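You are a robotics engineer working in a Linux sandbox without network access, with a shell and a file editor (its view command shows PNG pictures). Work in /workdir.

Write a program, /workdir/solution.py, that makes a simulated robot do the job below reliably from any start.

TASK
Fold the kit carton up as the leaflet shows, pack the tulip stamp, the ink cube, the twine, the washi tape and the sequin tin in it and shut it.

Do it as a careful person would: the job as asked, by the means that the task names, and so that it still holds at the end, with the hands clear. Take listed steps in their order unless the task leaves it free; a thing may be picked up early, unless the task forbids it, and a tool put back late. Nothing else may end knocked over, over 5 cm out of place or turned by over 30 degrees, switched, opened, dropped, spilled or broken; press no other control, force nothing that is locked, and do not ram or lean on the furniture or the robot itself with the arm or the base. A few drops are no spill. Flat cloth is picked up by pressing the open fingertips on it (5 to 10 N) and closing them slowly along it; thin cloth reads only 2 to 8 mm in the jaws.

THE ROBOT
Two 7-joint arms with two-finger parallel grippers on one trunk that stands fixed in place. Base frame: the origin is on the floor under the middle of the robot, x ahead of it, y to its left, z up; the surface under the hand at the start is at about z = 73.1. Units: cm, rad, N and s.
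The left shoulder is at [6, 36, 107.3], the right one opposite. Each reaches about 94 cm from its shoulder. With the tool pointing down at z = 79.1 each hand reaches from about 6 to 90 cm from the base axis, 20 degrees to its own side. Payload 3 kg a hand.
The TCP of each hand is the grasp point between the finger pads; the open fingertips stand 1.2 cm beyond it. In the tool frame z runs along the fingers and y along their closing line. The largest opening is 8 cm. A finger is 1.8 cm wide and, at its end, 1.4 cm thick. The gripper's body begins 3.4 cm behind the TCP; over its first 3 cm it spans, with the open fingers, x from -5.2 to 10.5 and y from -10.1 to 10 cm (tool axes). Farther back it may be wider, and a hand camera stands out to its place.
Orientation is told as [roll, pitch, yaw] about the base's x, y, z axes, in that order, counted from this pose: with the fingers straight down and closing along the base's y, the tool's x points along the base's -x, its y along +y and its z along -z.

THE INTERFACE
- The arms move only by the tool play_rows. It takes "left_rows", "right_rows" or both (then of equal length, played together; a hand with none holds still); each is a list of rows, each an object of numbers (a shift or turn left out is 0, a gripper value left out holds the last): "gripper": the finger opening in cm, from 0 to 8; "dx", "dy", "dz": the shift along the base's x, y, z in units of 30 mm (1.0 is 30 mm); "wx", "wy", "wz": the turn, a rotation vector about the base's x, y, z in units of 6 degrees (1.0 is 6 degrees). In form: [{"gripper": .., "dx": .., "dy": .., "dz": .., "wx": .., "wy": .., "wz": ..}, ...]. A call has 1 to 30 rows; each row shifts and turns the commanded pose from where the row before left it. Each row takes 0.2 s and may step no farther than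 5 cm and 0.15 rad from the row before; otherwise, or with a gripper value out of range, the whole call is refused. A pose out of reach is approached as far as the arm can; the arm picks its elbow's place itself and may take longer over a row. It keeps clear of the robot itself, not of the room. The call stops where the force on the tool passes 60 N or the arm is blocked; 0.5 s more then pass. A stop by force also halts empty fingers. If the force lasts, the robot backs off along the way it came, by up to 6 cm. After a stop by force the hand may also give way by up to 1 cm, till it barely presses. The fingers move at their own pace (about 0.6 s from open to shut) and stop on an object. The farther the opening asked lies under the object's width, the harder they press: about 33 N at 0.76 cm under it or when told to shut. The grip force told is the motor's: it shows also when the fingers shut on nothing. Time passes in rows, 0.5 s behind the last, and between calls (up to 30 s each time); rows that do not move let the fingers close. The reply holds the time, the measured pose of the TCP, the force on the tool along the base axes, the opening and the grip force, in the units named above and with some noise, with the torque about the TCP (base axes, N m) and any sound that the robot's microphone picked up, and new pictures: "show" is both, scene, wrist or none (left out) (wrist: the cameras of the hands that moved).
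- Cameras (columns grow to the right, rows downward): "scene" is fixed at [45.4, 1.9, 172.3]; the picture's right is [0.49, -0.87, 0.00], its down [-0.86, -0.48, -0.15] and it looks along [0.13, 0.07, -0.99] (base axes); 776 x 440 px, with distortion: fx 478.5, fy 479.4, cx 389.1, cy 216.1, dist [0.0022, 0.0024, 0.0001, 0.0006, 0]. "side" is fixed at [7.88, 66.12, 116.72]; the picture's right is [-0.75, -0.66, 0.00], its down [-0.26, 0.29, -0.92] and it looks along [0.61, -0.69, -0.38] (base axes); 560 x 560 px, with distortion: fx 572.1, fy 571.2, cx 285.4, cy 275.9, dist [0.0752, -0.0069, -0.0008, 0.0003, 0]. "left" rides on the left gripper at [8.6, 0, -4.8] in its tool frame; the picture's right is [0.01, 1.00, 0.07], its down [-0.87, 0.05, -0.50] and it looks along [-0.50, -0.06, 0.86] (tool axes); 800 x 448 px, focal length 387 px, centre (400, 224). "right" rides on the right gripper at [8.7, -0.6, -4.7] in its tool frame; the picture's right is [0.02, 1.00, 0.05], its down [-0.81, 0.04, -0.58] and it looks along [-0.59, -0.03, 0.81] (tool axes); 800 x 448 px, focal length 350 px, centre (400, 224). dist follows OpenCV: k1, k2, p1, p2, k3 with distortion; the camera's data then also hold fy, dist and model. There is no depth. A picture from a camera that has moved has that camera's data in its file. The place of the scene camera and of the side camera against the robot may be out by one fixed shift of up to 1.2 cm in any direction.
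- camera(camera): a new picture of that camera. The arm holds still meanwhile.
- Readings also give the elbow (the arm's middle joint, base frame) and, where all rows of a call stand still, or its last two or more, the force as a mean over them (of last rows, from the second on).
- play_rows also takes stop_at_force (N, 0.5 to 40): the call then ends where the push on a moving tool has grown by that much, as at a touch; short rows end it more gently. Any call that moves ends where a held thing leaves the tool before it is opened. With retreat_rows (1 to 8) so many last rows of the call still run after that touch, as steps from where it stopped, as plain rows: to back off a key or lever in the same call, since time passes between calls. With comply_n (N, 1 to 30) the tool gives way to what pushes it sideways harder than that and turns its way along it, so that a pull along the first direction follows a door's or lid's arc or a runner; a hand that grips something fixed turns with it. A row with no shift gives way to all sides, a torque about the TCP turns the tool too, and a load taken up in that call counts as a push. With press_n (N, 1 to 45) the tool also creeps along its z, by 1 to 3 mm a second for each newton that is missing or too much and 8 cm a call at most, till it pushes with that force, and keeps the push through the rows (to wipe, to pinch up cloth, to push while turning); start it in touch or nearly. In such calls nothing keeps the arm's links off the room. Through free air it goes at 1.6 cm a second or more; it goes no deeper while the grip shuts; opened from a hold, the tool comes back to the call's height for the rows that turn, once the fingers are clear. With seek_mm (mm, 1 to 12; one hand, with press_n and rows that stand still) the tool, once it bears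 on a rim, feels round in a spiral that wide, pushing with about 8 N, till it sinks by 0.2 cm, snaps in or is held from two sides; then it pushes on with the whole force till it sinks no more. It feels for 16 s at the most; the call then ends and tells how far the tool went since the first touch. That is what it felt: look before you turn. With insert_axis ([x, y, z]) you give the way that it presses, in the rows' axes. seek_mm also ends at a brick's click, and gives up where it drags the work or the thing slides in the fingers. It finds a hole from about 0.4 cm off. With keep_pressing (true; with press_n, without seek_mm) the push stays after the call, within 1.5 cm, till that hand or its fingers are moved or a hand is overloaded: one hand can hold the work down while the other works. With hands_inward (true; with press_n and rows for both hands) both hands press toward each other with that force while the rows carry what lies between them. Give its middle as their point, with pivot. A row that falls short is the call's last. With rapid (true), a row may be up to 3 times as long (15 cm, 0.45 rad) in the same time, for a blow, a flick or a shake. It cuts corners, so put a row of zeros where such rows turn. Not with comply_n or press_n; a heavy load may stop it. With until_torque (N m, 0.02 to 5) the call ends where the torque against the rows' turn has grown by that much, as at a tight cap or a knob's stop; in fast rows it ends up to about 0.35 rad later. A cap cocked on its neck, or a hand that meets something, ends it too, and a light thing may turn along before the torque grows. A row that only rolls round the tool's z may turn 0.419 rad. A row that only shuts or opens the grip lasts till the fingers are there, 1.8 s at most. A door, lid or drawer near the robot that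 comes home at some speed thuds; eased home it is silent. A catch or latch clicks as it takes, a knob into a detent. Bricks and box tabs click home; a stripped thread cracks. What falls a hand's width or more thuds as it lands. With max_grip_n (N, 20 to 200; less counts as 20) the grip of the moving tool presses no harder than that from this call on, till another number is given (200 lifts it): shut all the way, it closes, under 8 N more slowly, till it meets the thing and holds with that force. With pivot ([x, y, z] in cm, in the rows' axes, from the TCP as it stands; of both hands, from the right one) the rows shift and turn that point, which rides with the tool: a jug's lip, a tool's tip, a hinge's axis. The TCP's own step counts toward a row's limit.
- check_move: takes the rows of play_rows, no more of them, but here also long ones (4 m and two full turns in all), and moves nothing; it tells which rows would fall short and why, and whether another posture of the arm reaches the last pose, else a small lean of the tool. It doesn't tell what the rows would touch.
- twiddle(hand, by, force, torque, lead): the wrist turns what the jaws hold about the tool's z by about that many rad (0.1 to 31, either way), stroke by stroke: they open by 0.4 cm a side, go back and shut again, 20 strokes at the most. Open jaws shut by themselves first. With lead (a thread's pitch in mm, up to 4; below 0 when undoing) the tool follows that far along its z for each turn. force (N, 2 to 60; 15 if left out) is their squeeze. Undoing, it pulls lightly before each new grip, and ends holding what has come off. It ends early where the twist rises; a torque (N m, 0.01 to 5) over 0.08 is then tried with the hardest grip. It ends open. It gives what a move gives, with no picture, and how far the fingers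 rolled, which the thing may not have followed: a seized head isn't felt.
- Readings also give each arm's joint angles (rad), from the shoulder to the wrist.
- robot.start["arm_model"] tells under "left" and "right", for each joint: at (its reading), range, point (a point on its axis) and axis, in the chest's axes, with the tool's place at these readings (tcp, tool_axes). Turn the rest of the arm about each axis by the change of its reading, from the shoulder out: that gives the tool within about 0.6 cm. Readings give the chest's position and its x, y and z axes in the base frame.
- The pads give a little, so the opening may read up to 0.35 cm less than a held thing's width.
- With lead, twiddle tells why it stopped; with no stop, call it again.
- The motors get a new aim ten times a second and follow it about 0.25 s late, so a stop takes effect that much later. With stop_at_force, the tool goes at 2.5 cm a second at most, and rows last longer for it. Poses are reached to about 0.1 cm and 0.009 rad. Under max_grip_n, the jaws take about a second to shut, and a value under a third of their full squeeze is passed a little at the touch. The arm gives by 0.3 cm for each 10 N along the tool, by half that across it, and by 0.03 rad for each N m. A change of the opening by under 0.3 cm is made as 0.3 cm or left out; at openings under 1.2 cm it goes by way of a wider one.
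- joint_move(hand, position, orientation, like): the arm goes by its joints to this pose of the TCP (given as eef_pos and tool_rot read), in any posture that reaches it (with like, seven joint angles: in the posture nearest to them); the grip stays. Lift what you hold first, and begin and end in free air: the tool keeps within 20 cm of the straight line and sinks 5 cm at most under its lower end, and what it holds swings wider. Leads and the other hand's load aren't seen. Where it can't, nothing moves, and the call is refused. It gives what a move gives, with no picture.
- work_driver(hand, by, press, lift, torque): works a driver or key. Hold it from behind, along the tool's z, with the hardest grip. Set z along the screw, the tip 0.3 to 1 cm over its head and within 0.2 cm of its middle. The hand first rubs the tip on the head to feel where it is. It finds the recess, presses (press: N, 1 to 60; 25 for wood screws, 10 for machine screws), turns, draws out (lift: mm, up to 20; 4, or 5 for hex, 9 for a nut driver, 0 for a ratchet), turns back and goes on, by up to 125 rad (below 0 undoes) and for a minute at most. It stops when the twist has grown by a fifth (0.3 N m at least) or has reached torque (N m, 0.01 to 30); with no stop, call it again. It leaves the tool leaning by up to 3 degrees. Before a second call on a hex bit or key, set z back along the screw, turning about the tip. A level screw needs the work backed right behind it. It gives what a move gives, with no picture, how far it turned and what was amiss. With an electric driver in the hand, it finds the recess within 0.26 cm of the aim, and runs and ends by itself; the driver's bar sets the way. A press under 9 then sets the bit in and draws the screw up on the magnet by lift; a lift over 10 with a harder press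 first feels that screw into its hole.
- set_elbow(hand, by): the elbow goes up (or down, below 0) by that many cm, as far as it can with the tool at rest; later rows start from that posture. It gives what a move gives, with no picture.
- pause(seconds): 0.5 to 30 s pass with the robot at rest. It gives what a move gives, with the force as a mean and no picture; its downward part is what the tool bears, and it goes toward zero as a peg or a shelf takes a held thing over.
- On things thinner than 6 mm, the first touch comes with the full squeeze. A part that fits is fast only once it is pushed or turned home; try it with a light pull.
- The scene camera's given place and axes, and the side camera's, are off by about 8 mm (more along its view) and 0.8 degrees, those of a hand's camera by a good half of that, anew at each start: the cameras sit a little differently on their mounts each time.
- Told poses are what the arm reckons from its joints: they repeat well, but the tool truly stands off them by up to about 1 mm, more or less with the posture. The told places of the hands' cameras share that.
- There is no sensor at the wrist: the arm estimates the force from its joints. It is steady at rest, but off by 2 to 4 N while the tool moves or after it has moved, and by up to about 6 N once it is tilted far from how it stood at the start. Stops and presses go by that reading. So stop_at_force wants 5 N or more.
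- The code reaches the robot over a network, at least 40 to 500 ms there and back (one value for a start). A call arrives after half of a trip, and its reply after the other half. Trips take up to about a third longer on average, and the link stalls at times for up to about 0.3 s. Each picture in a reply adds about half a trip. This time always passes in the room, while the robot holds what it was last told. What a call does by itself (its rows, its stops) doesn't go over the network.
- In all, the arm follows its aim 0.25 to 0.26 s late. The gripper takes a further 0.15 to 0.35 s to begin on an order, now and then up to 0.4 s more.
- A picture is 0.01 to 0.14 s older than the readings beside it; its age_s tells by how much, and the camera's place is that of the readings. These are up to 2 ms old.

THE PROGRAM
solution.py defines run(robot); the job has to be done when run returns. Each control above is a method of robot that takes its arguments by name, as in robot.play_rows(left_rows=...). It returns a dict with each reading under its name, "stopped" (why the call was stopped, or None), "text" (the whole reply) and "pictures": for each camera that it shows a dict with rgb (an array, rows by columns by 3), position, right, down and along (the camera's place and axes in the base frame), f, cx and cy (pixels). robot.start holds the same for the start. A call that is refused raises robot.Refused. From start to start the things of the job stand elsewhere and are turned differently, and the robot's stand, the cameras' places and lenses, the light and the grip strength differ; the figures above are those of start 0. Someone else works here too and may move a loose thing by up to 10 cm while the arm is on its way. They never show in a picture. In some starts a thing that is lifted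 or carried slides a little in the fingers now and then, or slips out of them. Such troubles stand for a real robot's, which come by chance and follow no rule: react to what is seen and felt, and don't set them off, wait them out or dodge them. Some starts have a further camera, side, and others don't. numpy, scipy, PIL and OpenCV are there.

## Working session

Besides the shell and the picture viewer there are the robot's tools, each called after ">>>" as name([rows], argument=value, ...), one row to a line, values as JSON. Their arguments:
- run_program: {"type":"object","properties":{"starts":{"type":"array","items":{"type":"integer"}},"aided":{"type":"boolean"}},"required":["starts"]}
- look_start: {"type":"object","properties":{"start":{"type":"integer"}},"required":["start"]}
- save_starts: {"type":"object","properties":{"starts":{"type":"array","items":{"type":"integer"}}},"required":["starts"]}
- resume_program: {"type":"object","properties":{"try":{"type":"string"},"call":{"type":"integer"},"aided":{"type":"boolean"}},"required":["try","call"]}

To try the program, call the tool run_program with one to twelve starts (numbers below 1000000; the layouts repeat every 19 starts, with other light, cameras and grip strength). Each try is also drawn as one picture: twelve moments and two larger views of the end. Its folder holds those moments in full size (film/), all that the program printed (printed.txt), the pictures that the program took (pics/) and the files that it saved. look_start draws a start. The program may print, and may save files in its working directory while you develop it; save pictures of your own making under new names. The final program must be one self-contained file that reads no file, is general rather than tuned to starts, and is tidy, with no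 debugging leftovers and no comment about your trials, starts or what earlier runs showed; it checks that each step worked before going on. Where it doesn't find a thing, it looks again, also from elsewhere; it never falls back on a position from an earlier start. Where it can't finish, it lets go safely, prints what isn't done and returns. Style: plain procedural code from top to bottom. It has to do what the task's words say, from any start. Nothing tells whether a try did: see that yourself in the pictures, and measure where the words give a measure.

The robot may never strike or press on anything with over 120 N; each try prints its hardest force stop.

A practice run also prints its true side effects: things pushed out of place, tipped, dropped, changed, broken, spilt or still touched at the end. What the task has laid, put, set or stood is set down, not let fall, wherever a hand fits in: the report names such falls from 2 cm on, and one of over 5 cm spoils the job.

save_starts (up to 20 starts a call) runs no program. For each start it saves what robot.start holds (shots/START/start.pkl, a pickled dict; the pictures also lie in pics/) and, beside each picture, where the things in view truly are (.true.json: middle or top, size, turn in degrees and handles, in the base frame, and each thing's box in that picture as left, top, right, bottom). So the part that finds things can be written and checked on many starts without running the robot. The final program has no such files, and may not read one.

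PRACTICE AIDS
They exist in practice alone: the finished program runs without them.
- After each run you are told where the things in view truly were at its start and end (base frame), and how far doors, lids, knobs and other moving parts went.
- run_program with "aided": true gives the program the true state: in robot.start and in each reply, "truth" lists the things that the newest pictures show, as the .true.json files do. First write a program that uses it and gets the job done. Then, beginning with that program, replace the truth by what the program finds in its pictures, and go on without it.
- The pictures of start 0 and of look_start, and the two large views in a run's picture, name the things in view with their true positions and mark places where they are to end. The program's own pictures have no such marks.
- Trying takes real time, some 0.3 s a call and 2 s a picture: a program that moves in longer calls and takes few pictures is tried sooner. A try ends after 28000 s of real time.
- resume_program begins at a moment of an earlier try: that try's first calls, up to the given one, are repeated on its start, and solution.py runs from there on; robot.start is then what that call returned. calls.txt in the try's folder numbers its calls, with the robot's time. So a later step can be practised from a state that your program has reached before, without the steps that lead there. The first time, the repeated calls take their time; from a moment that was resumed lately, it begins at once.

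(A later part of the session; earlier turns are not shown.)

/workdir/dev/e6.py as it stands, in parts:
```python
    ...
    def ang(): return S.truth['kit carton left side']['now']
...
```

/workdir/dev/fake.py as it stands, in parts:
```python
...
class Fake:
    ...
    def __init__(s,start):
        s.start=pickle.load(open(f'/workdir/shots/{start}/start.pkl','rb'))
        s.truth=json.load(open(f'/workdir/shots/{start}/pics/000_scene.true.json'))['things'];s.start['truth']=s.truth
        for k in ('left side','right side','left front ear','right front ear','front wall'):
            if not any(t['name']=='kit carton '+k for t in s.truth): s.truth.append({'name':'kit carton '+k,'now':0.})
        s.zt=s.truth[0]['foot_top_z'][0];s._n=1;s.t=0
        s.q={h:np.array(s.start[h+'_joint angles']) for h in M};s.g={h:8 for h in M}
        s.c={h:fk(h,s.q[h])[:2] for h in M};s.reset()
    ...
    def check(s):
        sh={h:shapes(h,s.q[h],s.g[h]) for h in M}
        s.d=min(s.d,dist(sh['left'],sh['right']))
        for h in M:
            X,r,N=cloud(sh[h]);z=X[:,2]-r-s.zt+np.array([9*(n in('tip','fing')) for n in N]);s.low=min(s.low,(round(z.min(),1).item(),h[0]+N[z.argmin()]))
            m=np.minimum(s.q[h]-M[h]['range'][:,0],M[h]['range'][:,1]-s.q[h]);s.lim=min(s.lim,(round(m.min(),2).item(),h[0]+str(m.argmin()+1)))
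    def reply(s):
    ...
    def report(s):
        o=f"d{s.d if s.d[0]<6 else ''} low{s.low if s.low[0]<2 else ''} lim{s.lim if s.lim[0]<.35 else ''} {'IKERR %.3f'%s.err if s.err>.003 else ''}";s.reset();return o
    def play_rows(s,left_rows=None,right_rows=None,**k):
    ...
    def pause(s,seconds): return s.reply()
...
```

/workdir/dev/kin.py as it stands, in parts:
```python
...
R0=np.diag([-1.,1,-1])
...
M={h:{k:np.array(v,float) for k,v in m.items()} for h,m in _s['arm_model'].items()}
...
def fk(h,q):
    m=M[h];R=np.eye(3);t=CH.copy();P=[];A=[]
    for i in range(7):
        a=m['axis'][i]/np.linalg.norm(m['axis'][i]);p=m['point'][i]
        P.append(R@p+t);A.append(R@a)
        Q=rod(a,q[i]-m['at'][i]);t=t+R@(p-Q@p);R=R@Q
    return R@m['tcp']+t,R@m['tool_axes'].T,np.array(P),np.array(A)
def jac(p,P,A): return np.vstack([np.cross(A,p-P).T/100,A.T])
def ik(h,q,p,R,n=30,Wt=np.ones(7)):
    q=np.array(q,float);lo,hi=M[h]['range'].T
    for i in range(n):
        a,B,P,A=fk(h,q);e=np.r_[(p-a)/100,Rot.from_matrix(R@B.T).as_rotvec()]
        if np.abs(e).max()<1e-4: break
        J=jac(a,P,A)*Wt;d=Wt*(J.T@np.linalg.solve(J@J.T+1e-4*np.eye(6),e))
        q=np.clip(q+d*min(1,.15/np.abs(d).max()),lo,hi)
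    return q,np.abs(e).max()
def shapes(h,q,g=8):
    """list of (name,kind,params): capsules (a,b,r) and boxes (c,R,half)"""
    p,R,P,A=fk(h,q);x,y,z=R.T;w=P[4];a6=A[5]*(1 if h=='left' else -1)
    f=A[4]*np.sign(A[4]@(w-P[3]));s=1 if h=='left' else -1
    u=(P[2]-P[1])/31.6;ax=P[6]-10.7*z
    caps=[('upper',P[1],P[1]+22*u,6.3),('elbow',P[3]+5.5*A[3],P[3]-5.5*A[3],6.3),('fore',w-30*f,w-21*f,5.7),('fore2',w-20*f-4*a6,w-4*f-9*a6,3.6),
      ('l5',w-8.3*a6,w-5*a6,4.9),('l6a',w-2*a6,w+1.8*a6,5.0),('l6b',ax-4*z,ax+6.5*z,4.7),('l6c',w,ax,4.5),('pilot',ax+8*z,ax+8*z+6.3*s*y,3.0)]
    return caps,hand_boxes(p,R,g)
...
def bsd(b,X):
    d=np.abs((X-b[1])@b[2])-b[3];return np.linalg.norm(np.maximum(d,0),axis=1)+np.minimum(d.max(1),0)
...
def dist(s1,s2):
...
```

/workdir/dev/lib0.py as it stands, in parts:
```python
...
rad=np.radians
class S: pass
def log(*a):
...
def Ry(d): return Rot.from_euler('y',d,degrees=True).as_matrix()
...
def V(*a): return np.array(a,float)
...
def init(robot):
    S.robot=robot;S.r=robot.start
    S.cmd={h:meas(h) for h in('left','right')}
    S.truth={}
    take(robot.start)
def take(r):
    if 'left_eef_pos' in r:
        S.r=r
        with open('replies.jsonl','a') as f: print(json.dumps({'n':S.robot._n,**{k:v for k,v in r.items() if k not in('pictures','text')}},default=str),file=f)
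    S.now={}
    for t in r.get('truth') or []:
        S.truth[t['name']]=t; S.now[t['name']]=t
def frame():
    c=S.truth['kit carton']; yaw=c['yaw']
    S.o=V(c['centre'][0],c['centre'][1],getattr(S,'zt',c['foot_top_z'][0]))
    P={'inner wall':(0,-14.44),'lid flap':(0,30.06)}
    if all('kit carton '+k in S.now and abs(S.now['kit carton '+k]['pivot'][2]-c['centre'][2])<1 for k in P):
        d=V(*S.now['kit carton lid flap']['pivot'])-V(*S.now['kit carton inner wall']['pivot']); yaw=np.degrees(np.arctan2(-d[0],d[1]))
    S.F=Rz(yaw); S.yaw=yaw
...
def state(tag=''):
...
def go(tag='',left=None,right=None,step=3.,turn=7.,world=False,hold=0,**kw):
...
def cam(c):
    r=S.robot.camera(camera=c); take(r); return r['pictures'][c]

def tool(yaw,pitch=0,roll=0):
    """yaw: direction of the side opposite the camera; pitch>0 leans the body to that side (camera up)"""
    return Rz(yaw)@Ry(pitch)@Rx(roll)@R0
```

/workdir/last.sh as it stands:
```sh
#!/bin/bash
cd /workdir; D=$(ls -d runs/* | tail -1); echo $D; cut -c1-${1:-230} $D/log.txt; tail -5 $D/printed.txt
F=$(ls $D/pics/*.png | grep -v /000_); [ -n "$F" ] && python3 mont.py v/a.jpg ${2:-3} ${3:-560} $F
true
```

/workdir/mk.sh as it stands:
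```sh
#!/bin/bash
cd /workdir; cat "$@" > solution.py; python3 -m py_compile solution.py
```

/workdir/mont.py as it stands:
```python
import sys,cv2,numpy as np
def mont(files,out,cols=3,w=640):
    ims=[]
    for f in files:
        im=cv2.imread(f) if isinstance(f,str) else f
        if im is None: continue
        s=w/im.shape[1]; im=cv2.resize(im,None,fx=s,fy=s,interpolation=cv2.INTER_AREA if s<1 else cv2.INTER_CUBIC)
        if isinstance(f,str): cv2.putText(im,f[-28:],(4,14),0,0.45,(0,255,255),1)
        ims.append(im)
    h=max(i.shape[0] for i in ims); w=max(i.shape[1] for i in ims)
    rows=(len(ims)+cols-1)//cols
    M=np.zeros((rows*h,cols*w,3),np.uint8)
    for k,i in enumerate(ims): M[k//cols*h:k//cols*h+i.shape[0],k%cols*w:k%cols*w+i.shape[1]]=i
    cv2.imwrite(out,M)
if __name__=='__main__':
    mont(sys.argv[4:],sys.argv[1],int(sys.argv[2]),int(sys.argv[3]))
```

```bash
cd /workdir && cat > /tmp/a.py <<'E'
import sys;sys.path.insert(0,'dev')
from kin import *
np.set_printoptions(precision=2,suppress=True,linewidth=150)
for h in M: print(h,M[h]['range'].T)
for h,s in(('left',1),('right',-1)):
    p=np.array([52,30*s,98.]);q,e=ik(h,[0,0,0,2.2,0,.93,0],p,R0,200)
    n0=None
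    for i in range(61):
        a,B,P,A=fk(h,q)
        if i%6==0: print(h,q,P[3])
        n=np.linalg.svd(jac(a,P,A))[2][-1]
        if n0 is None:
            if (fk(h,q+.05*n)[2][3][1]-P[3][1])*s<0: n=-n
        elif n@n0<0: n=-n
        n0=n;q,e=ik(h,q+.06*n,p,R0)
E
python3 /tmp/a.py
```

```text
left [[-2.86 -1.73 -2.86  0.1  -2.86 -0.58 -3.65]
 [ 2.86  1.73  2.86  3.04  2.86  3.12  2.08]]
right [[-2.86 -1.73 -2.86  0.1  -2.86 -0.58 -3.65]
 [ 2.86  1.73  2.86  3.04  2.86  3.12  2.08]]
left [ 0.06 -0.12  0.07  2.47  0.01  0.8   0.12] [ 10.31  35.17 139.66]
left [ 0.31 -0.12 -0.19  2.47 -0.03  0.8   0.15] [ 10.44  36.15 139.65]
left [ 0.57 -0.13 -0.44  2.47 -0.08  0.8   0.19] [ 10.58  37.22 139.61]
left [ 0.81 -0.16 -0.69  2.46 -0.14  0.8   0.23] [ 10.77  38.55 139.51]
left [ 1.06 -0.2  -0.93  2.46 -0.22  0.81  0.29] [ 11.06  40.45 139.25]
left [ 1.28 -0.28 -1.14  2.45 -0.35  0.84  0.39] [ 11.56  43.51 138.59]
left [ 1.44 -0.43 -1.29  2.44 -0.54  0.9   0.52] [ 12.4   48.04 136.97]
left [ 1.54 -0.62 -1.37  2.42 -0.74  1.01  0.67] [ 13.6   53.29 133.95]
left [ 1.61 -0.84 -1.39  2.39 -0.93  1.16  0.8 ] [ 15.09  58.23 129.43]
left [ 1.67 -1.08 -1.38  2.37 -1.09  1.34  0.89] [ 16.83  62.12 123.64]
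left [ 1.73 -1.32 -1.35  2.35 -1.24  1.55  0.97] [ 18.75  64.47 116.97]
right [ 0.06 -0.12  0.07  2.47  0.01  0.8   0.12] [ 10.31 -35.18 139.67]
right [ 0.31 -0.12 -0.19  2.47 -0.03  0.8   0.15] [ 10.44 -36.15 139.66]
right [ 0.57 -0.13 -0.44  2.47 -0.08  0.8   0.19] [ 10.58 -37.22 139.62]
right [ 0.81 -0.16 -0.68  2.46 -0.14  0.8   0.23] [ 10.77 -38.55 139.51]
right [ 1.06 -0.2  -0.93  2.46 -0.22  0.81  0.29] [ 11.06 -40.46 139.26]
right [ 1.28 -0.28 -1.14  2.45 -0.35  0.84  0.39] [ 11.56 -43.51 138.6 ]
right [ 1.44 -0.43 -1.29  2.44 -0.54  0.9   0.52] [ 12.4  -48.05 136.98]
right [ 1.54 -0.62 -1.37  2.42 -0.74  1.01  0.67] [ 13.6  -53.29 133.95]
right [ 1.61 -0.84 -1.39  2.39 -0.93  1.16  0.8 ] [ 15.09 -58.23 129.44]
right [ 1.67 -1.08 -1.38  2.37 -1.09  1.34  0.89] [ 16.82 -62.13 123.64]
right [ 1.73 -1.32 -1.35  2.35 -1.24  1.55  0.97] [ 18.75 -64.48 116.97]
```

```bash
cd /workdir && cat > dev/scan.py <<'E'
import sys;sys.path.insert(0,'/workdir/dev')
from kin import *
from lib0 import tool,Rx,Ry,Rz,V
np.set_printoptions(precision=2,suppress=True,linewidth=170)
HOME={'up':[.06,-.12,.07,2.47,0,.8,.12],'o1':[1.44,-.43,-1.29,2.44,-.54,.9,.52],'o2':[1.61,-.84,-1.39,2.39,-.93,1.16,.8],'o3':[1.73,-1.32,-1.35,2.35,-1.24,1.55,.97]}
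def reach(h,home,p,R):
    q=np.array(HOME[home]);p0,Q0=fk(h,q)[:2];w=Rot.from_matrix(R@Q0.T).as_rotvec()
    for t in np.linspace(0,1,20): q,e=ik(h,q,p0+t*(p-p0),Rot.from_rotvec(t*w).as_matrix()@Q0)
    return q,e
def ev(L,Rr,home,cs=((50,-10),(50,4),(58,-10),(58,4))):
    d=(99,);lim=(99,)
    for c in cs:
        sh=[]
        for h,(p,R,g) in(('left',L),('right',Rr)):
            q,e=reach(h,home,V(*c,73)+p,R);sh.append(shapes(h,q,g))
            m=np.minimum(q-M[h]['range'][:,0],M[h]['range'][:,1]-q);lim=min(lim,(round(m.min(),2).item(),h[0]+str(m.argmin()+1)))
        d=min(d,dist(*sh))
    return f"{d[0]:5.1f} {d[1]}/{d[2]} {lim[0]}{lim[1]}".ljust(28)
def show(n,L,Rr,homes=HOME): print(n.ljust(12),*[ev(L,Rr,k) for k in homes])
if __name__=='__main__':
    show('biteN V',((0,2,1.7),tool(90,35),8),((-13,-6,4),tool(90),0))
    show('biteF V',((0,2,1.7),tool(90,35),8),((13,-6,4),tool(90),0))
    show('biteN T',((3.5,1,1.5),tool(180,10),8),((-13,-6,4),tool(90),0))
    show('biteN T',((3.5,1,1.5),tool(0,10),8),((-13,-6,4),tool(90),0))
    show('biteF T',((-3.5,1,1.5),tool(0,5),8),((13,-6,4),tool(90),0))
    show('overN T',((0,7,1.5),tool(0,10),8),((-5.5,-7,4),tool(90,-25),0))
    show('overF T',((0,7,1.5),tool(0,10),8),((5.5,-7,4),tool(90,-25),0))
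    show('front',((0,7,1.5),tool(0,10),8),((0,-16,6),tool(0),0))
    show('front',((0,7,1.5),tool(0,0),8),((0,-16,6),tool(0,25),0))
    show('roll',((0,16,1.5),tool(90,35),8),((0,-6,7),tool(0),0))
E
python3 dev/scan.py
```

```text
biteN V        1.4 cam/body2 0.27r4         1.4 cam/body2 0.0l1          1.4 cam/body2 0.0l1          1.4 cam/body2 0.0l1       
biteF V       -0.8 l5/l5 0.7l6              1.5 cam/body2 0.0l1          1.4 cam/body2 0.0l1          1.4 cam/body2 0.0l1       
biteN T        1.1 l6b/body2 0.27r4         1.1 l6b/body2 0.0l1         11.3 l6a/body2 0.0l1         11.3 l6a/body2 0.0l1       
biteN T       -0.4 fore2/l6b 0.27r4         2.5 cam/body2 0.0l1          2.5 cam/body2 0.0l1          2.5 cam/body2 0.0l1       
biteF T       -5.1 l6b/l5 0.72r2           -0.6 body2/body2 0.0l1       -0.6 body2/body2 0.0l1       -0.4 body2/body2 0.0l1     
overN T        1.8 l5/l5 0.52r4             2.3 body2/bbox 0.0l1         2.3 body2/bbox 0.0l1         2.3 body2/bbox 0.01l1     
overF T        0.7 body2/bbox 0.76r4        0.7 body2/bbox 0.0l1         0.7 body2/bbox 0.0l1         0.7 body2/bbox 0.0r2      
front          2.9 body2/body 0.5r4         2.9 body2/body 0.0l1         2.9 body2/body 0.0l1         2.9 body2/body 0.01l1     
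front          2.9 body2/body 0.72l4        2.9 body2/body 0.0l1         2.9 body2/body 0.0l1         2.9 body2/body 0.06l1     
roll           6.3 cam/body 0.6r4           6.3 cam/body 0.0r1           6.3 cam/body 0.0l7           6.3 cam/body 0.0l7        
```

```bash
cd /workdir && sed -i "s/'o1':\[1.44,-.43,-1.29/'o1':[-1.7,.43,1.85/; s/'o2':\[1.61,-.84,-1.39/'o2':[-1.53,.84,1.75/; s/'o3':\[1.73,-1.32,-1.35/'o3':[-1.41,1.32,1.79/" dev/scan.py && python3 dev/scan.py
```

```text
biteN V        1.4 cam/body2 0.27r4         1.4 cam/body2 0.14l7         1.4 cam/body2 0.0l7          1.4 cam/body2 0.0l7       
biteF V       -0.8 l5/l5 0.7l6              1.4 cam/body2 0.14l7         1.4 cam/body2 0.0l7          1.4 cam/body2 0.0l7       
biteN T        1.1 l6b/body2 0.27r4         1.1 l6b/body2 0.39r4        -7.7 fore2/l6c 0.0l7         -7.7 fore2/l6c 0.0l7       
biteN T       -0.4 fore2/l6b 0.27r4         2.3 l5/l6b 0.39r4            2.5 cam/body2 0.36l2         2.5 cam/body2 0.13l2      
biteF T       -5.1 l6b/l5 0.72r2           -1.3 l6b/l5 0.48r2           -0.6 l6b/l5 0.32r2           -0.3 l6b/l5 0.13r2         
overN T        1.8 l5/l5 0.52r4             2.3 body2/bbox 0.52r4        2.3 body2/bbox 0.36r2        2.3 body2/bbox 0.01r2     
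overF T        0.7 body2/bbox 0.76r4        0.7 body2/bbox 0.49r2        0.7 body2/bbox 0.24r2        0.7 body2/bbox 0.0r2      
front          2.9 body2/body 0.5r4         2.9 body2/body 0.57r4        2.9 body2/body 0.47l2        2.9 body2/body 0.17l2     
front          2.9 body2/body 0.72l4        2.9 body2/body 0.73l2        2.9 body2/body 0.53l2        2.9 body2/body 0.19l2     
roll           6.3 cam/body 0.6r4           6.3 cam/body 0.37l7          6.3 cam/body 0.0l7           6.3 cam/body 0.0l7        
```

```bash
cd /workdir && cat > dev/carton.py <<'E'
import numpy as np
from scipy.spatial.transform import Rotation as Rot
def sym(p): return p+[(-x,y) for x,y in p[::-1]]
PAN={'base':(None,(0,0),(0,1),sym([(8.17,-8.68),(8.17,8.68)])),
'fw':('base',(0,-8.68),(0,-1),sym([(8.34,-8.68),(8.34,-13.78)])),
'wt':('fw',(0,-13.78),(0,-1),sym([(8.34,-13.78),(7.9,-14.44)])),
'iw':('wt',(0,-14.44),(0,-1),sym([(7.9,-14.44),(7.6,-19.3),(6.15,-19.3),(6.15,-19.6),(2.85,-19.6),(2.85,-19.3)])),
'bw':('base',(0,8.68),(0,1),sym([(8.17,8.68),(8.17,13.78)])),
'lid':('bw',(0,13.78),(0,1),sym([(7.75,13.78),(7.75,30.06)])),
'fl':('lid',(0,30.06),(0,1),sym([(7.1,30.06),(5.95,34.25)]))}
for n,s in(('L',-1),('R',1)):
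    PAN[n+'s']=('base',(s*8.17,0),(s,0),[(s*8.17,-8.32),(s*13.27,-8.32),(s*13.27,8.32),(s*8.17,8.32)])
    PAN[n+'w']=('lid',(s*7.72,20),(s,0),[(s*x,y) for x,y in((7.75,14.3),(9.6,15.2),(11.2,16.9),(11.9,19.2),(11.9,27.7),(7.75,29.3))])
    for m,t in(('f',-1),('b',1)):
        PAN[n+m+'e']=(n+'s',(s*10,t*8.32),(0,t),[(s*x,t*y) for x,y in((8.49,8.32),(13.1,8.32),(13.1,12.3),(12.1,14.2),(8.49,14.2))])
def pose(k,ang):
    par,c,u,_=PAN[k]
    if par is None: return np.eye(3),np.zeros(3)
    R,t=pose(par,ang);c=np.array([*c,.15]);Q=Rot.from_rotvec(np.radians(ang.get(k,0))*np.array([u[1],-u[0],0])).as_matrix()
    return R@Q,t+R@(c-Q@c)
def outline(k,ang,step=None):
    R,t=pose(k,ang);P=np.array([(*p,.15) for p in PAN[k][3]])
    if step: P=np.vstack([np.linspace(a,b,int(np.linalg.norm(a-b)/step)+2) for a,b in zip(P,np.roll(P,-1,0))]);P=np.vstack([P.mean(0)+f*(P-P.mean(0)) for f in(1,.7,.4)])
    return P@R.T+t
E
python3 - <<'E'
s=open('dev/fake.py').read()
s=s.replace("from kin import *","from kin import *\nimport carton")
s=s.replace("s.err=0\n","s.err=0;s.cd=(99,)\n",1)
s=s.replace("            m=np.minimum(s.q[h]","""            S=s.S
            for k in carton.PAN:
                X=carton.outline(k,getattr(S,'ang',{}),.7)
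                if X[:,2].max()<.4 or not hasattr(S,'F'): continue
                X=S.o+X@S.F.T
                for b in sh[h][1]:
                    if h in getattr(S,'work',()) and b[0] in('tip','fing'): continue
                    s.cd=min(s.cd,(round(bsd(b,X).min()-.15,1).item(),h[0]+b[0],k))
            m=np.minimum(s.q[h]""")
s=s.replace("""o=f"d{s.d if s.d[0]<6 else ''} low{s.low if s.low[0]<2 else ''} lim{s.lim if s.lim[0]<.35 else ''} {'IKERR %.3f'%s.err if s.err>.003 else ''}\"""","""o=' '.join(f'{n}{v}' for n,v,t in(('arms',s.d,2.5),('low',s.low,.4),('lim',s.lim,.2),('card',s.cd,.5)) if v[0]<t)+(' IKERR %.3f'%s.err if s.err>.003 else '')""")
s=s.replace("if o.strip()!='d low lim':","if o.strip():")
s=s.replace("m.state=st;","m.state=st;f.S=m.S;m.S.fake=True;")
s=s.replace("            if i%2==0 or i==n-1: s.check()","            if i%3==2 or i==n-1: s.check(i==n-1)").replace("def check(s):","def check(s,last=True):").replace("if X[:,2].max()<.4 or not hasattr(S,'F'): continue","if X[:,2].max()<.4 or not hasattr(S,'F') or (not last and h in getattr(S,'work',())): continue")
open('dev/fake.py','w').write(s)
s=open('dev/lib0.py').read()
s=s.replace("""    P={'inner wall':(0,-14.44),'lid flap':(0,30.06)}
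    if all('kit carton '+k in S.now and abs(S.now['kit carton '+k]['pivot'][2]-c['centre'][2])<1 for k in P):
        d=V(*S.now['kit carton lid flap']['pivot'])-V(*S.now['kit carton inner wall']['pivot']); yaw=np.degrees(np.arctan2(-d[0],d[1]))
""","    S.zt=S.o[2]\n")
s=s.replace("class S: pass","class S: ang={};fake=False;work=()")
open('dev/lib0.py','w').write(s)
E
cat > dev/ops.py <<'E'
Z=V(0,0,1)
def cs(a): return np.cos(rad(a)),np.sin(rad(a))
def lean(u,d): return Rot.from_rotvec(rad(d)*np.cross(Z,u)).as_matrix()
def force(h): return S.F.T@S.r[h+'_contact_force']
def corner(R,u):
    c=min((R@V(i*.85,j*1.4,1.18) for i in(1,-1) for j in(1,-1)),key=lambda c:c[2]+c@u)
    return u*(c@u)+Z*c[2]
def press(h,p,R,g=8,depth=1.2):
    z=.3-corner(R,V(1,0,0))[2]
    go('hover',**{h:[((*p,12),R,g),((*p,z+1),R)]},hold=1)
    go('press',**{h:[((*p,z-depth),R)]},step=.3,hold=2);frame()
def lift(h,dz=11):
    p,R=S.cmd[h];go('',**{h:[(p+2*Z,R)]},world=True,step=.5);go('lift',**{h:[(p+dz*Z,R)]},world=True);frame()
def dwell(t=9): take(S.robot.pause(seconds=t))
def bite(h,k,c,u,w,R,top=45):
    R=lean(u,2)@R;c=V(*c,0);k0=corner(R,u)
    at=lambda s,z:(c+u*s+Z*z-k0,R,0)
    go('over',**{h:[at(w+1,11),at(w+1,1)]},hold=1)
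    S.work=[h]
    go('',**{h:[at(w+1,.03),at(w-.3,.03)]},step=.3,hold=1)
    pre=.3
    for i in range(3):
        f=force(h)@u
        if f>10 or S.fake: break
        pre+=min(.6,(13-f)/14);go('',**{h:[at(w-pre,.03)]},step=.3,hold=1)
    state(f'pre{pre:.1f}')
    go('b1',**{h:[at(w*cs(a)[0]-pre,w*cs(a)[1]) for a in np.linspace(3,24,8)]},hold=1)
    go('',**{h:[at(w+1,1.5),at(w+1,.03)]},step=.5,hold=1)
    go('b2',**{h:[at(w-pre+.2,.03)]+[at(w*cs(a)[0]-pre+.2+.2*a/top,w*cs(a)[1]-.5) for a in np.linspace(7,top,12)]},step=.4,hold=1)
    S.ang[k]=.6*(top-15)
    go('off',**{h:[at(w+1,w*cs(top)[1]),at(w+1,11)]},step=1.2);S.work=[]
def overfold(h,k,c,u,w,R,a0,a1,t=9):
    c=V(*c,0);k0=corner(R,u);r=w-1
    at=lambda s,z:(c+u*s+Z*z-k0,R,0)
    def P(a):
        C,s=cs(a);n=.15-.3
        return at(w*C+n*s,max(.3,w*s-.9)) if a<90 else at(r*C+n*s,.15+r*s-.05*C)
    go('over',**{h:[at(w+1,11),at(w+1,1.3)]},hold=1)
    S.work=[h]
    go('',**{h:[at(w+1,.3)]+[P(a) for a in np.linspace(a0,90,14)]},step=.6)
    S.ang[k]=a1
    go('fold',**{h:[P(a) for a in np.linspace(90,a1,12)]},step=.6,hold=1);dwell(t);state('dwelt')
    S.ang[k]=.6*a1
    go('off',**{h:[P(a) for a in np.linspace(a1,90,6)]+[at(1.5,w),at(1.5,11)]},step=1.2);S.work=[]
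def ear(h,sx,sy,R,e1=160,t=9):
    k='LR'[sx>0]+'fb'[sy>0]+'e';hinge=V(sx*8.4,sy*8.32,0);g=4.3
    low=min((R@V(i*.85,0,1.18))[2] for i in(1,-1));z=3.5-low
    dy=R[1,2]/R[2,2]*(4.6-z)
    at=lambda p,g=g,dz=0:(p+V(sx*(g/2+.7),-dy,z+dz),R,g)
    def P(e,out=0):
        C,s=cs(e);d=V(-sx*s,sy*C,0);n=V(sx*C,sy*s,0)
        return hinge+(3.6+e/130)*d+n*(.15+.7*abs(C)+1.*s+out)
    go('over',**{h:[at(P(0,1.8),dz=7),at(P(0,1.8))]});S.work=[h];S.ang[k]=125
    go('swept',**{h:[at(P(e)) for e in np.linspace(0,125,18)]},step=.8,hold=1)
    d=3.;g1=d*np.tan(rad(180-e1))+.3;S.ang[k]=e1
    go('pinch',**{h:[at(V(sx*(8.5-q-.7),sy*(8.32-d-1.2),0),q) for q in np.linspace(g,g1,6)]},hold=4);dwell(t);state('dwelt')
    S.ang[k]=.6*e1
    go('off',**{h:[at(V(sx*(8.5-q-.7),sy*(8.32-d-1.2),0),q) for q in np.linspace(g1,g,4)]+[at(P(e)) for e in(125,110,95,80)]+[at(P(80),dz=7)]},step=1.5);S.work=[]
X=V(1,0,0);Y=V(0,1,0)
def sides():
    S.show=['right']
    go('a',left=[((0,13,14),tool(90,35),8)],right=[((-14,-15,14),tool(90,-15),0)])
    press('left',(0,2),tool(90,35))
    for s in(-1,1): bite('right','LR'[s>0]+'s',(s*8.17,-6.5),s*X,5.1,tool(90,-15));go('',right=[((s*12,-15,14),tool(90,-20)),((-s*12,-15,14),tool(90,-20))])
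    lift('left');press('left',(0,8.5),tool(0,10))
    for s in(-1,1): overfold('right','LR'[s>0]+'s',(s*8.17,-7),s*X,5.1,tool(90,-20),17,146)
def ears():
    for s in(1,-1): ear('right',s,-1,tool(90,-20))
    cam('side')
    go('',right=[((0,-22,14),tool(0,10),8)]);lift('left');go('',left=[((-8,18,14),tool(-90,-20))])
    S.show=['left']
    press('right',(0,-8.5),tool(0,10))
    for s in(-1,1): ear('left',s,1,tool(-90,-20))
    go('',left=[((0,22,14),tool(0,10),8)]);lift('right');go('end',right=[((0,-22,14),tool(0,20),0)])
    cam('side')
E
cat > dev/e7.py <<'E'
def run(robot):
    init(robot);frame();sides();ears()
E
./mk.sh dev/lib0.py dev/ops.py dev/e7.py; python3 dev/fake.py 13
```

```text
press low(0.3, 'lbbox')
over low(0.3, 'lbbox')
pre0.3 low(0.3, 'lbbox')
b1 low(0.3, 'lbbox')
b2 low(0.3, 'lbbox')
off low(0.3, 'lbbox')
over low(0.3, 'lbbox')
pre0.3 arms(2.3, 'l5', 'l5') low(0.3, 'lbbox')
b1 arms(2.1, 'l5', 'l5') low(0.3, 'lbbox')
b2 arms(1.8, 'l5', 'l5') low(0.3, 'lbbox')
off low(0.3, 'lbbox')
lift low(0.3, 'lbbox')
over arms(2.0, 'fore2', 'l5')
fold arms(-0.2, 'fore2', 'l5')
off arms(0.5, 'fore2', 'l5')
fold arms(1.5, 'l5', 'l5') card(-0.3, 'lbbox', 'Rs')
off arms(1.9, 'body2', 'bbox')
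swept arms(1.7, 'body2', 'bbox')
pinch arms(0.3, 'l5', 'l5')
off arms(0.3, 'l5', 'l5')
swept arms(0.2, 'fore2', 'l5')
pinch arms(-1.2, 'fore2', 'l5')
off arms(-1.3, 'fore2', 'l5')
hover card(-0.5, 'rbbox', 'Rfe')
press card(-1.2, 'rbbox', 'Rfe')
over card(-1.2, 'rbbox', 'Rfe')
swept arms(2.2, 'l5', 'fore2') card(-1.2, 'rbbox', 'Rfe')
pinch arms(0.9, 'l5', 'fore2') card(-1.2, 'rbbox', 'Rfe')
off arms(0.9, 'l5', 'fore2') card(-1.2, 'rbbox', 'Rfe')
over card(-1.2, 'rbbox', 'Rfe')
swept arms(1.2, 'l5', 'l5') card(-1.2, 'rbbox', 'Rfe')
pinch arms(-0.8, 'l5', 'l5') card(-1.2, 'rbbox', 'Rfe')
off arms(-0.8, 'l5', 'l5') card(-1.2, 'rbbox', 'Rfe')
lift card(-1.2, 'rbbox', 'Rfe')
```

```bash
cd /workdir && python3 - <<'E'
s=open('dev/ops.py').read()
s=s.replace("press('left',(0,8.5),tool(0,10))","press('left',(-.7,10.5),tool(0,5))").replace("press('right',(0,-8.5),tool(0,10))","press('right',(0,-11.2),tool(0,5))")
s=s.replace("ear('right',s,-1,tool(90,-20))","ear('right',s,-1,tool(90,-33))").replace("ear('left',s,1,tool(-90,-20))","ear('left',s,1,tool(-90,-33))")
s=s.replace("""    c=V(*c,0);k0=corner(R,u);r=w-1
    at=lambda s,z:(c+u*s+Z*z-k0,R,0)
""","""    c=V(*c,0);r=w-1
    def at(s,z):
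        Q=R@Ry(-10*np.clip((w-s)/w*1.5,0,1));return (c+u*s+Z*z-corner(Q,u),Q,0)
""")
open('dev/ops.py','w').write(s)
E
sed -i "s/('low',s.low,.4)/('low',s.low,.25)/;s/('arms',s.d,2.5)/('arms',s.d,1.8)/" dev/fake.py
./mk.sh dev/lib0.py dev/ops.py dev/e7.py; python3 dev/fake.py 13
```

```text
over arms(1.7, 'fore2', 'l5')
fold arms(1.1, 'fore2', 'l5')
fold card(0.1, 'lbbox', 'Rbe')
press card(-0.1, 'rbody', 'Rfe')
over card(-0.1, 'rbody', 'Rfe')
swept card(-0.1, 'rbody', 'Rfe')
pinch card(-0.1, 'rbody', 'Rfe')
off card(-0.1, 'rbody', 'Rfe')
over card(-0.1, 'rbody', 'Rfe')
swept card(-0.1, 'rbody', 'Rfe')
pinch card(-0.1, 'rbody', 'Rfe')
off card(-0.1, 'rbody', 'Rfe')
lift card(-0.1, 'rbody', 'Rfe')
```

```bash
cd /workdir && sed -i "s/press('right',(0,-11.2)/press('right',(-.4,-11.2)/" dev/ops.py && ./mk.sh dev/lib0.py dev/ops.py dev/e7.py
```

```text
(no output)
```

>>> run_program(starts=[13], aided=true)

```text
start 13: the program ran to its end; ended at 217 s after 65 calls; force stops 0; side effects: none; picture: runs/019_start13/film.png
truly, at the start (base frame, cm): kit carton middle [57.2, -1.3, 73.4], turned -9.0 degrees; tulip stamp middle [81.4, 0.3, 74.3], turned 153.0 degrees; kit carton inside top [57.3, -1.1, 73.6], turned -9.0 degrees; ink cube middle [78.8, 13.1, 74.2], turned -39.0 degrees; twine middle [71.6, -18.4, 74.3], turned -81.0 degrees; washi tape middle [80.9, -32.5, 74.1], turned 16.0 degrees; sequin tin middle [77.4, -5.0, 74.2], turned -159.0 degrees; kit carton lid middle [60.6, 20.4, 73.4], turned to 0.0 degrees (shut 90.0, open 0.0); kit carton back wall middle [58.9, 9.8, 73.4], turned to -0.0 degrees (shut 90.0, open 0.0); kit carton left lid wing middle [51.0, 22.2, 73.4], turned to 0.0 degrees (shut 90.0, open 0.0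); kit carton left back ear middle [48.4, 11.4, 73.4], turned to 0.0 degrees (shut 90.0, open 0.0); kit carton right lid wing middle [70.2, 19.3, 73.4], turned to 0.0 degrees (shut 90.0, open 0.0); kit carton lid flap middle [62.1, 30.5, 73.4], turned to 0.0 degrees (shut 90.0, open 0.0); kit carton right back ear middle [69.5, 8.2, 73.4], turned to 0.0 degrees (shut 90.0, open 0.0); kit carton inner wall middle [54.7, -18.0, 73.4], turned to 0.0 degrees (shut 90.0, open 0.0); kit carton wall top middle [55.1, -15.2, 73.4], turned to -0.0 degrees (shut 90.0, open 0.0)
truly, at the end (base frame, cm): kit carton middle [57.9, 3.1, 73.4], turned -2.0 degrees; tulip stamp middle [81.4, 0.3, 74.3], turned 153.0 degrees; kit carton inside top [57.9, 3.2, 73.6], turned -2.0 degrees; ink cube middle [84.5, 17.2, 74.2], turned -40.0 degrees; twine middle [71.6, -18.4, 74.3], turned -81.0 degrees; washi tape middle [80.9, -32.5, 74.1], turned 16.0 degrees; sequin tin middle [77.4, -5.0, 74.2], turned -159.0 degrees; kit carton right lid wing middle [68.2, 25.0, 73.4], turned to 0.1 degrees (shut 90.0, open 0.0); kit carton lid middle [58.5, 25.0, 73.4], turned to 0.0 degrees (shut 90.0, open 0.0); kit carton inner wall middle [57.4, -13.9, 73.4], turned to 0.0 degrees (shut 90.0, open 0.0); kit carton right back ear middle [66.3, 14.0, 76.0], turned to 9.1 degrees (shut 90.0, open 0.0); kit carton wall top middle [57.5, -11.1, 73.4], turned to -0.0 degrees (shut 90.0, open 0.0); kit carton left front ear middle [51.0, -7.3, 76.3], turned to 41.6 degrees (shut 90.0, open 0.0); kit carton front wall middle [57.6, -8.2, 73.4], turned to 0.0 degrees (shut 90.0, open 0.0); kit carton lid flap middle [58.8, 35.2, 73.5], turned to 1.0 degrees (shut 90.0, open 0.0); kit carton right front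 ear middle [66.1, -8.4, 76.0], turned to -0.2 degrees (shut 90.0, open 0.0)
truly, parts that move: kit carton lid turns from 90 (shut) to 0 (open) degrees: 0 at the start, 0 to 0 on the way, 0 at the end; kit carton back wall turns from 90 (shut) to 0 (open) degrees: -0 at the start, -13.2 to 2.9 on the way, -0 at the end; kit carton left lid wing turns from 90 (shut) to 0 (open) degrees: 0 at the start, 0 to 0.1 on the way, 0.1 at the end; kit carton left back ear turns from 90 (shut) to 0 (open) degrees: 0 at the start, -4.7 to 169.9 on the way, 101.8 at the end; kit carton right lid wing turns from 90 (shut) to 0 (open) degrees: 0 at the start, 0 to 0.1 on the way, 0.1 at the end; kit carton lid flap turns from 90 (shut) to 0 (open) degrees: 0 at the start, 0 to 1 on the way, 1 at the end; kit carton right back ear turns from 90 (shut) to 0 (open) degrees: 0 at the start, -6.7 to 24 on the way, 9.1 at the end; kit carton inner wall turns from 90 (shut) to 0 (open) degrees: 0 at the start, 0 to 3.4 on the way, 0 at the end
```

```bash
cd /workdir && ./last.sh 150 2 560 | grep -v '^over\|^hover'
```

```text
runs/019_start13
a t3 n2 R[-14.07,-15.05,13.97] F[0,-1,-1] g0.0 C[0.0,0.0,0.1] y0 t0 
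press t8 n4 R[-14.07,-15.05,14.02] F[1,0,-2] g0.0 C[0.3,-0.1,0.1] y0 t0 
pre0.9 t14 n7 R[-14.19,-6.57,1.43] F[-10,0,0] g0.0 C[0.3,0.2,0.1] y1 t0 
b1 t16 n8 R[-13.69,-6.57,3.29] F[-6,-1,-4] g0.0 C[0.4,0.3,0.1] y1 t0 Ls=21
b2 t23 n10 R[-12.94,-6.52,4.43] F[-6,-1,-2] g0.0 C[0.3,0.2,0.1] y1 t0 Ls=41
off t26 n11 R[-15.78,-6.57,12.47] F[-1,-1,-1] g0.0 C[0.2,0.2,0.1] y1 t0 Ls=16
pre0.8 t35 n15 R[14.38,-6.79,1.7] F[12,-4,-2] g0.0 C[-0.1,0.2,0.1] y0 t0 Ls=16 Rs=2
b1 t37 n16 R[13.88,-6.81,3.57] F[8,-3,-3] g0.0 C[-0.1,0.2,0.1] y0 t0 Ls=16 Rs=24
b2 t43 n18 R[13.0,-6.62,4.57] F[5,0,-4] g0.0 C[-0.1,0.1,0.1] y0 t0 Ls=16 Rs=46
off t46 n19 R[15.64,-6.54,12.55] F[0,-1,-1] g0.0 C[-0.0,0.1,0.1] y0 t0 Ls=16 Rs=19
lift t52 n22 R[-11.98,-15.0,14.16] F[1,-2,0] g0.0 C[-0.2,0.2,0.1] y0 t0 Ls=16 Rs=19
press t59 n24 R[-11.8,-15.17,14.19] F[-1,0,-1] g0.0 C[0.4,-0.1,0.1] y0 t0 Ls=16 Rs=19
fold t68 n27 R[-6.04,-6.94,4.47] F[-1,1,6] g0.0 C[0.3,0.0,0.1] y1 t0 Ls=136 Lfe=-4 Lbe=-4
dwelt t78 n28 R[-6.04,-6.94,4.45] F[-1,1,6] g0.0 C[0.3,0.0,0.1] y1 t0 Ls=137 Lfe=-5 Lbe=-5
off t81 n29 R[-11.06,-7.08,12.66] F[-2,0,-3] g0.0 C[0.2,0.0,0.1] y1 t0 Ls=81 Rs=19 Lfe=-1 Lbe=-1
fold t92 n32 R[6.25,-7.04,4.55] F[3,-3,8] g0.0 C[-0.1,-0.0,0.1] y0 t0 Rs=137 Rfe=-5 Lbe=-1 Rbe=-5
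dwelt t101 n33 R[6.24,-7.03,4.51] F[3,-3,7] g0.0 C[-0.1,-0.0,0.1] y0 t0 Rs=138 Rfe=-7 Lbe=-1 Rbe=-7
off t104 n34 R[10.97,-7.0,12.59] F[-1,1,-2] g0.0 C[-0.1,-0.0,0.1] y0 t0 Ls=81 Rs=82 Rfe=-1 Lbe=-1 Rbe=-1
swept t111 n36 R[7.53,-8.57,5.65] F[12,-26,4] g4.15 C[-0.7,1.2,0.5] y-3 t3 Rs=126 Rfe=17 Lbe=-1 Rbe=-3 fw=-11 wt=5 iw=3 bw=3
pinch t113 n37 R[7.77,-4.3,5.12] F[-2,-1,-1] g1.43 C[-0.3,0.5,0.1] y-2 t0 Ls=79 Rs=83 Rfe=4 Lbe=-1 Rbe=-1 wt=1
dwelt t123 n38 R[7.77,-4.3,5.12] F[-2,-1,-1] g1.43 C[-0.3,0.5,0.1] y-2 t0 Ls=79 Rs=83 Rfe=4 Lbe=-1 Rbe=-1 wt=1
off t126 n39 R[7.25,-10.51,12.11] F[0,0,0] g4.34 C[-0.3,0.5,0.1] y-2 t0 Ls=79 Rs=82 Rfe=4 Lbe=-1 Rbe=-1 wt=1
swept t134 n41 R[-6.39,-8.72,5.43] F[-6,-34,9] g4.25 C[1.1,2.9,0.7] y2 t3 Ls=115 Rs=81 Lfe=33 Lbe=-3 Rbe=-1 fw=-15 wt=10 iw=2 bw=3
pinch t136 n42 R[-7.39,-4.63,5.64] F[4,-5,9] g1.4 C[0.9,5.0,0.1] y-5 t0 Ls=92 Rs=81 Lfe=71 Lbe=-1 Rbe=-1 wt=1 iw=1
dwelt t146 n43 R[-7.41,-4.59,5.64] F[4,-4,9] g1.4 C[0.8,5.0,0.1] y-5 t0 Ls=92 Rs=81 Lfe=72 Lbe=-1 Rbe=-1 wt=1 iw=1
off t149 n44 R[-7.39,-10.56,12.2] F[-1,1,0] g4.31 C[1.7,4.9,0.1] y0 t0 Ls=81 Rs=81 Lfe=42 Lbe=-1 Rbe=-1 wt=1 iw=1
lift t155 n48 R[0.04,-21.98,14.22] F[0,1,-2] g8.0 C[1.1,4.9,0.1] y-1 t0 Ls=81 Rs=81 Lfe=42 Lbe=-1 Rbe=-1 wt=1 iw=1
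press t164 n51 L[-8.09,17.9,13.94] F[0,-1,-1] g8.0 C[0.3,0.2,0.1] y0 t0 Ls=81 Rs=81 Lfe=42 Rfe=4 Lbe=-1
swept t170 n53 L[-6.82,6.95,4.93] F[-1,1,-1] g4.31 C[0.1,0.0,0.1] y0 t0 Ls=81 Rs=81 Lfe=42 Rfe=4 Lbe=127
pinch t173 n54 L[-7.91,4.29,4.87] F[1,-1,0] g1.3 C[0.1,0.0,0.1] y0 t0 Ls=86 Rs=81 Lfe=42 Rfe=4 Lbe=170
dwelt t183 n55 L[-7.92,4.29,4.87] F[1,-1,0] g1.3 C[0.1,0.0,0.1] y0 t0 Ls=86 Rs=81 Lfe=42 Rfe=4 Lbe=170
off t186 n56 L[-7.42,10.43,11.93] F[0,1,0] g4.15 C[0.1,0.2,0.1] y0 t0 Ls=81 Rs=81 Lfe=42 Rfe=4 Lbe=102
swept t194 n58 L[7.5,9.32,5.67] F[12,36,8] g4.22 C[-0.6,-0.9,0.7] y3 t4 Rs=122 Lfe=42 Rfe=-6 Rbe=24 fw=4 bw=-13
pinch t196 n59 L[7.8,4.32,4.88] F[0,1,-1] g1.33 C[-1.7,-0.6,0.1] y9 t0 Ls=81 Rs=96 Lfe=42 Rbe=6
dwelt t206 n60 L[7.79,4.32,4.9] F[0,1,-1] g1.33 C[-1.7,-0.6,0.1] y9 t0 Ls=81 Rs=96 Lfe=42 Rbe=6
off t209 n61 L[7.29,10.5,11.96] F[0,1,-1] g4.28 C[-1.7,-0.5,0.1] y9 t0 Ls=81 Rs=82 Lfe=42 Rbe=9
lift t215 n64 L[0.06,22.01,14.0] F[-1,-1,1] g7.97 C[-1.9,-0.7,0.1] y8 t0 Ls=81 Lfe=42 Rbe=9
end t216 n65 L[5.1,22.21,14.02] F[-1,0,0] g7.97 C[0.0,0.0,0.1] y0 t0 Lfe=42 Rbe=9 fl=1
```

View /workdir/v/a.jpg

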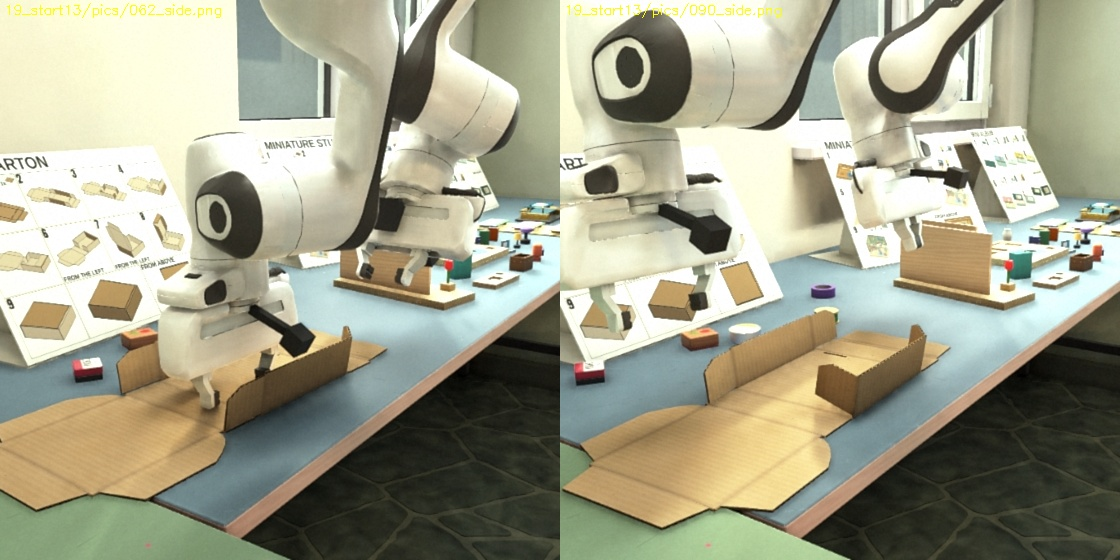

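```bash
cd /workdir && python3 - <<'E'
s=open('dev/ops.py').read()
a=s.index("def ear(");b=s.index("X=V(1,0,0)")
s=s[:a]+'''def ear(h,sx,sy,e1=158,t=9):
    k='LR'[sx>0]+'fb'[sy>0]+'e';hinge=V(sx*8.3,sy*8.32,0);g=4.3;z=1.5
    def P(e,out=0,dz=0,g=0):
        C,s=cs(e);d=V(-sx*s,sy*C,0);n=V(sx*C,sy*s,0);m=n if e<90 else sy*Y
        R=tool(np.degrees(np.arctan2(-m[1],-m[0])),-10)
        p=hinge+4.*d+n*(.15+out)+Z*(z+dz)
        if e>90: p=hinge+4.3*d+n*.15+V(sx*g/2,0,z+dz)
        return (p-R@V(-.85,0,1.18),R,g)
    go('over',**{h:[P(0,1.8,9),P(0,1.8)]});S.work=[h];S.ang[k]=90
    go('swept',**{h:[P(e) for e in np.linspace(0,90,15)]},step=.8,hold=1);S.ang[k]=125
    go('swept',**{h:[P(91,g=q) for q in np.linspace(1,g,4)]+[P(e,g=g) for e in np.linspace(92,125,10)]},step=.8,hold=1)
    d=3.;g1=d*np.tan(rad(180-e1))+.3;S.ang[k]=e1;R=P(91)[1]
    pinch=lambda q:(V(sx*(8.4-q/2),sy*(8.32-d),z)-R@V(.85,0,1.18),R,q)
    go('pinch',**{h:[pinch(q) for q in np.linspace(g,g1,6)]},hold=4);dwell(t);state('dwelt')
    S.ang[k]=.6*e1
    go('off',**{h:[pinch(q) for q in np.linspace(g1,g,4)]+[P(e,g=g) for e in(125,110,91)]+[P(91,dz=9,g=g)]},step=1.5);S.work=[]
'''+s[b:]
a=s.index("def ears(")
s=s[:a]+'''def ears():
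    S.show=['right']
    lift('left');press('left',(0,18),tool(0,5))
    for s in(1,-1): ear('right',s,-1)
    go('',right=[((0,-18,14),tool(90,-20),8)]);lift('left');go('',left=[((-8,22,14),tool(0,-10),0)])
    S.show=['left']
    press('right',(0,-12),tool(90,-20))
    for s in(-1,1): ear('left',s,1)
    go('',left=[((0,22,14),tool(0,10),8)]);lift('right');go('end',right=[((0,-22,14),tool(0,20),0)])
    cam('side')
'''
open('dev/ops.py','w').write(s)
E
./mk.sh dev/lib0.py dev/ops.py dev/e7.py; python3 dev/fake.py 13
```

```text
over arms(1.7, 'fore2', 'l5')
fold arms(1.1, 'fore2', 'l5')
fold card(0.1, 'lbbox', 'Rbe')
swept card(0.3, 'rbody', 'Rs')
pinch card(0.4, 'rbody', 'Rs')
swept card(0.3, 'rbody', 'Ls')
pinch card(0.4, 'rbody', 'Ls')
swept card(0.3, 'lbody', 'Ls')
pinch card(0.4, 'lbody', 'Ls')
swept card(0.3, 'lbody', 'Rs')
pinch card(0.4, 'lbody', 'Rs')
```

```bash
cd /workdir && sed -n 30,38p runs/019_start13/calls.txt | cut -c1-100; cat > dev/e8.py <<'E'
def run(robot):
    init(robot);frame();ears()
E
./mk.sh dev/lib0.py dev/ops.py dev/e8.py
```

```text
30 88.6 s play_rows
31 91.8 s play_rows
32 101.4 s pause
33 104.5 s play_rows
34 106.1 s play_rows
35 110.8 s play_rows
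36 113.4 s play_rows
37 123.0 s pause
38 126.3 s play_rows
```

>>> resume_program(try="019_start13", call=33, aided=true)

```text
start 13: the program ran to its end; ended at 237 s after 39 calls; force stops 2, the hardest at 67 N; side effects: none; picture: runs/020_start13/film.png
truly, at the start (base frame, cm): kit carton middle [57.2, -1.3, 73.4], turned -9.0 degrees; tulip stamp middle [81.4, 0.3, 74.3], turned 153.0 degrees; kit carton inside top [57.3, -1.1, 73.6], turned -9.0 degrees; ink cube middle [78.8, 13.1, 74.2], turned -39.0 degrees; twine middle [71.6, -18.4, 74.3], turned -81.0 degrees; washi tape middle [80.9, -32.5, 74.1], turned 16.0 degrees; sequin tin middle [77.4, -5.0, 74.2], turned -159.0 degrees; kit carton lid middle [60.6, 20.4, 73.4], turned to 0.0 degrees (shut 90.0, open 0.0); kit carton back wall middle [58.9, 9.8, 73.4], turned to -0.0 degrees (shut 90.0, open 0.0); kit carton left lid wing middle [51.0, 22.2, 73.4], turned to 0.0 degrees (shut 90.0, open 0.0); kit carton left back ear middle [48.4, 11.4, 73.4], turned to 0.0 degrees (shut 90.0, open 0.0); kit carton right lid wing middle [70.2, 19.3, 73.4], turned to 0.0 degrees (shut 90.0, open 0.0); kit carton lid flap middle [62.1, 30.5, 73.4], turned to 0.0 degrees (shut 90.0, open 0.0); kit carton right back ear middle [69.5, 8.2, 73.4], turned to 0.0 degrees (shut 90.0, open 0.0); kit carton inner wall middle [54.7, -18.0, 73.4], turned to 0.0 degrees (shut 90.0, open 0.0); kit carton wall top middle [55.1, -15.2, 73.4], turned to -0.0 degrees (shut 90.0, open 0.0)
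truly, at the end (base frame, cm): kit carton middle [58.2, 0.5, 73.4], turned 17.0 degrees; tulip stamp middle [81.4, 0.3, 74.3], turned 153.0 degrees; kit carton inside top [58.1, 0.6, 73.6], turned 17.0 degrees; ink cube middle [78.8, 13.1, 74.2], turned -39.0 degrees; twine middle [71.6, -18.4, 74.3], turned -81.0 degrees; washi tape middle [80.9, -32.5, 74.1], turned 16.0 degrees; sequin tin middle [77.4, -5.0, 74.2], turned -159.0 degrees; kit carton inner wall middle [63.0, -15.8, 73.5], turned to 0.1 degrees (shut 90.0, open 0.0); kit carton right lid wing middle [61.1, 24.6, 73.4], turned to 0.2 degrees (shut 90.0, open 0.0); kit carton wall top middle [62.2, -13.0, 73.4], turned to 0.9 degrees (shut 90.0, open 0.0); kit carton right front ear middle [67.0, -7.4, 76.3], turned to 53.5 degrees (shut 90.0, open 0.0); kit carton left front ear middle [53.7, -12.5, 76.1], turned to 11.8 degrees (shut 90.0, open 0.0); kit carton front wall middle [61.4, -10.3, 73.4], turned to 0.0 degrees (shut 90.0, open 0.0); kit carton right back ear middle [63.1, 13.6, 76.0], turned to 1.4 degrees (shut 90.0, open 0.0); kit carton lid middle [51.9, 21.5, 73.4], turned to -0.0 degrees (shut 90.0, open 0.0); kit carton lid flap middle [49.0, 31.3, 73.4], turned to 0.1 degrees (shut 90.0, open 0.0)
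truly, parts that move: kit carton lid turns from 90 (shut) to 0 (open) degrees: 0 at the start, 0 to 0.1 on the way, -0 at the end; kit carton back wall turns from 90 (shut) to 0 (open) degrees: -0 at the start, -0.3 to -0 on the way, -0 at the end; kit carton left lid wing turns from 90 (shut) to 0 (open) degrees: 0 at the start, 0 to 0.2 on the way, 0.2 at the end; kit carton left back ear turns from 90 (shut) to 0 (open) degrees: 0 at the start, -4.7 to 94.3 on the way, 54.4 at the end; kit carton right lid wing turns from 90 (shut) to 0 (open) degrees: 0 at the start, 0 to 0.2 on the way, 0.2 at the end; kit carton lid flap turns from 90 (shut) to 0 (open) degrees: 0 at the start, 0 to 0.1 on the way, 0.1 at the end; kit carton right back ear turns from 90 (shut) to 0 (open) degrees: 0 at the start, -6.7 to 1.4 on the way, 1.4 at the end; kit carton inner wall turns from 90 (shut) to 0 (open) degrees: 0 at the start, 0 to 0.1 on the way, 0.1 at the end
```

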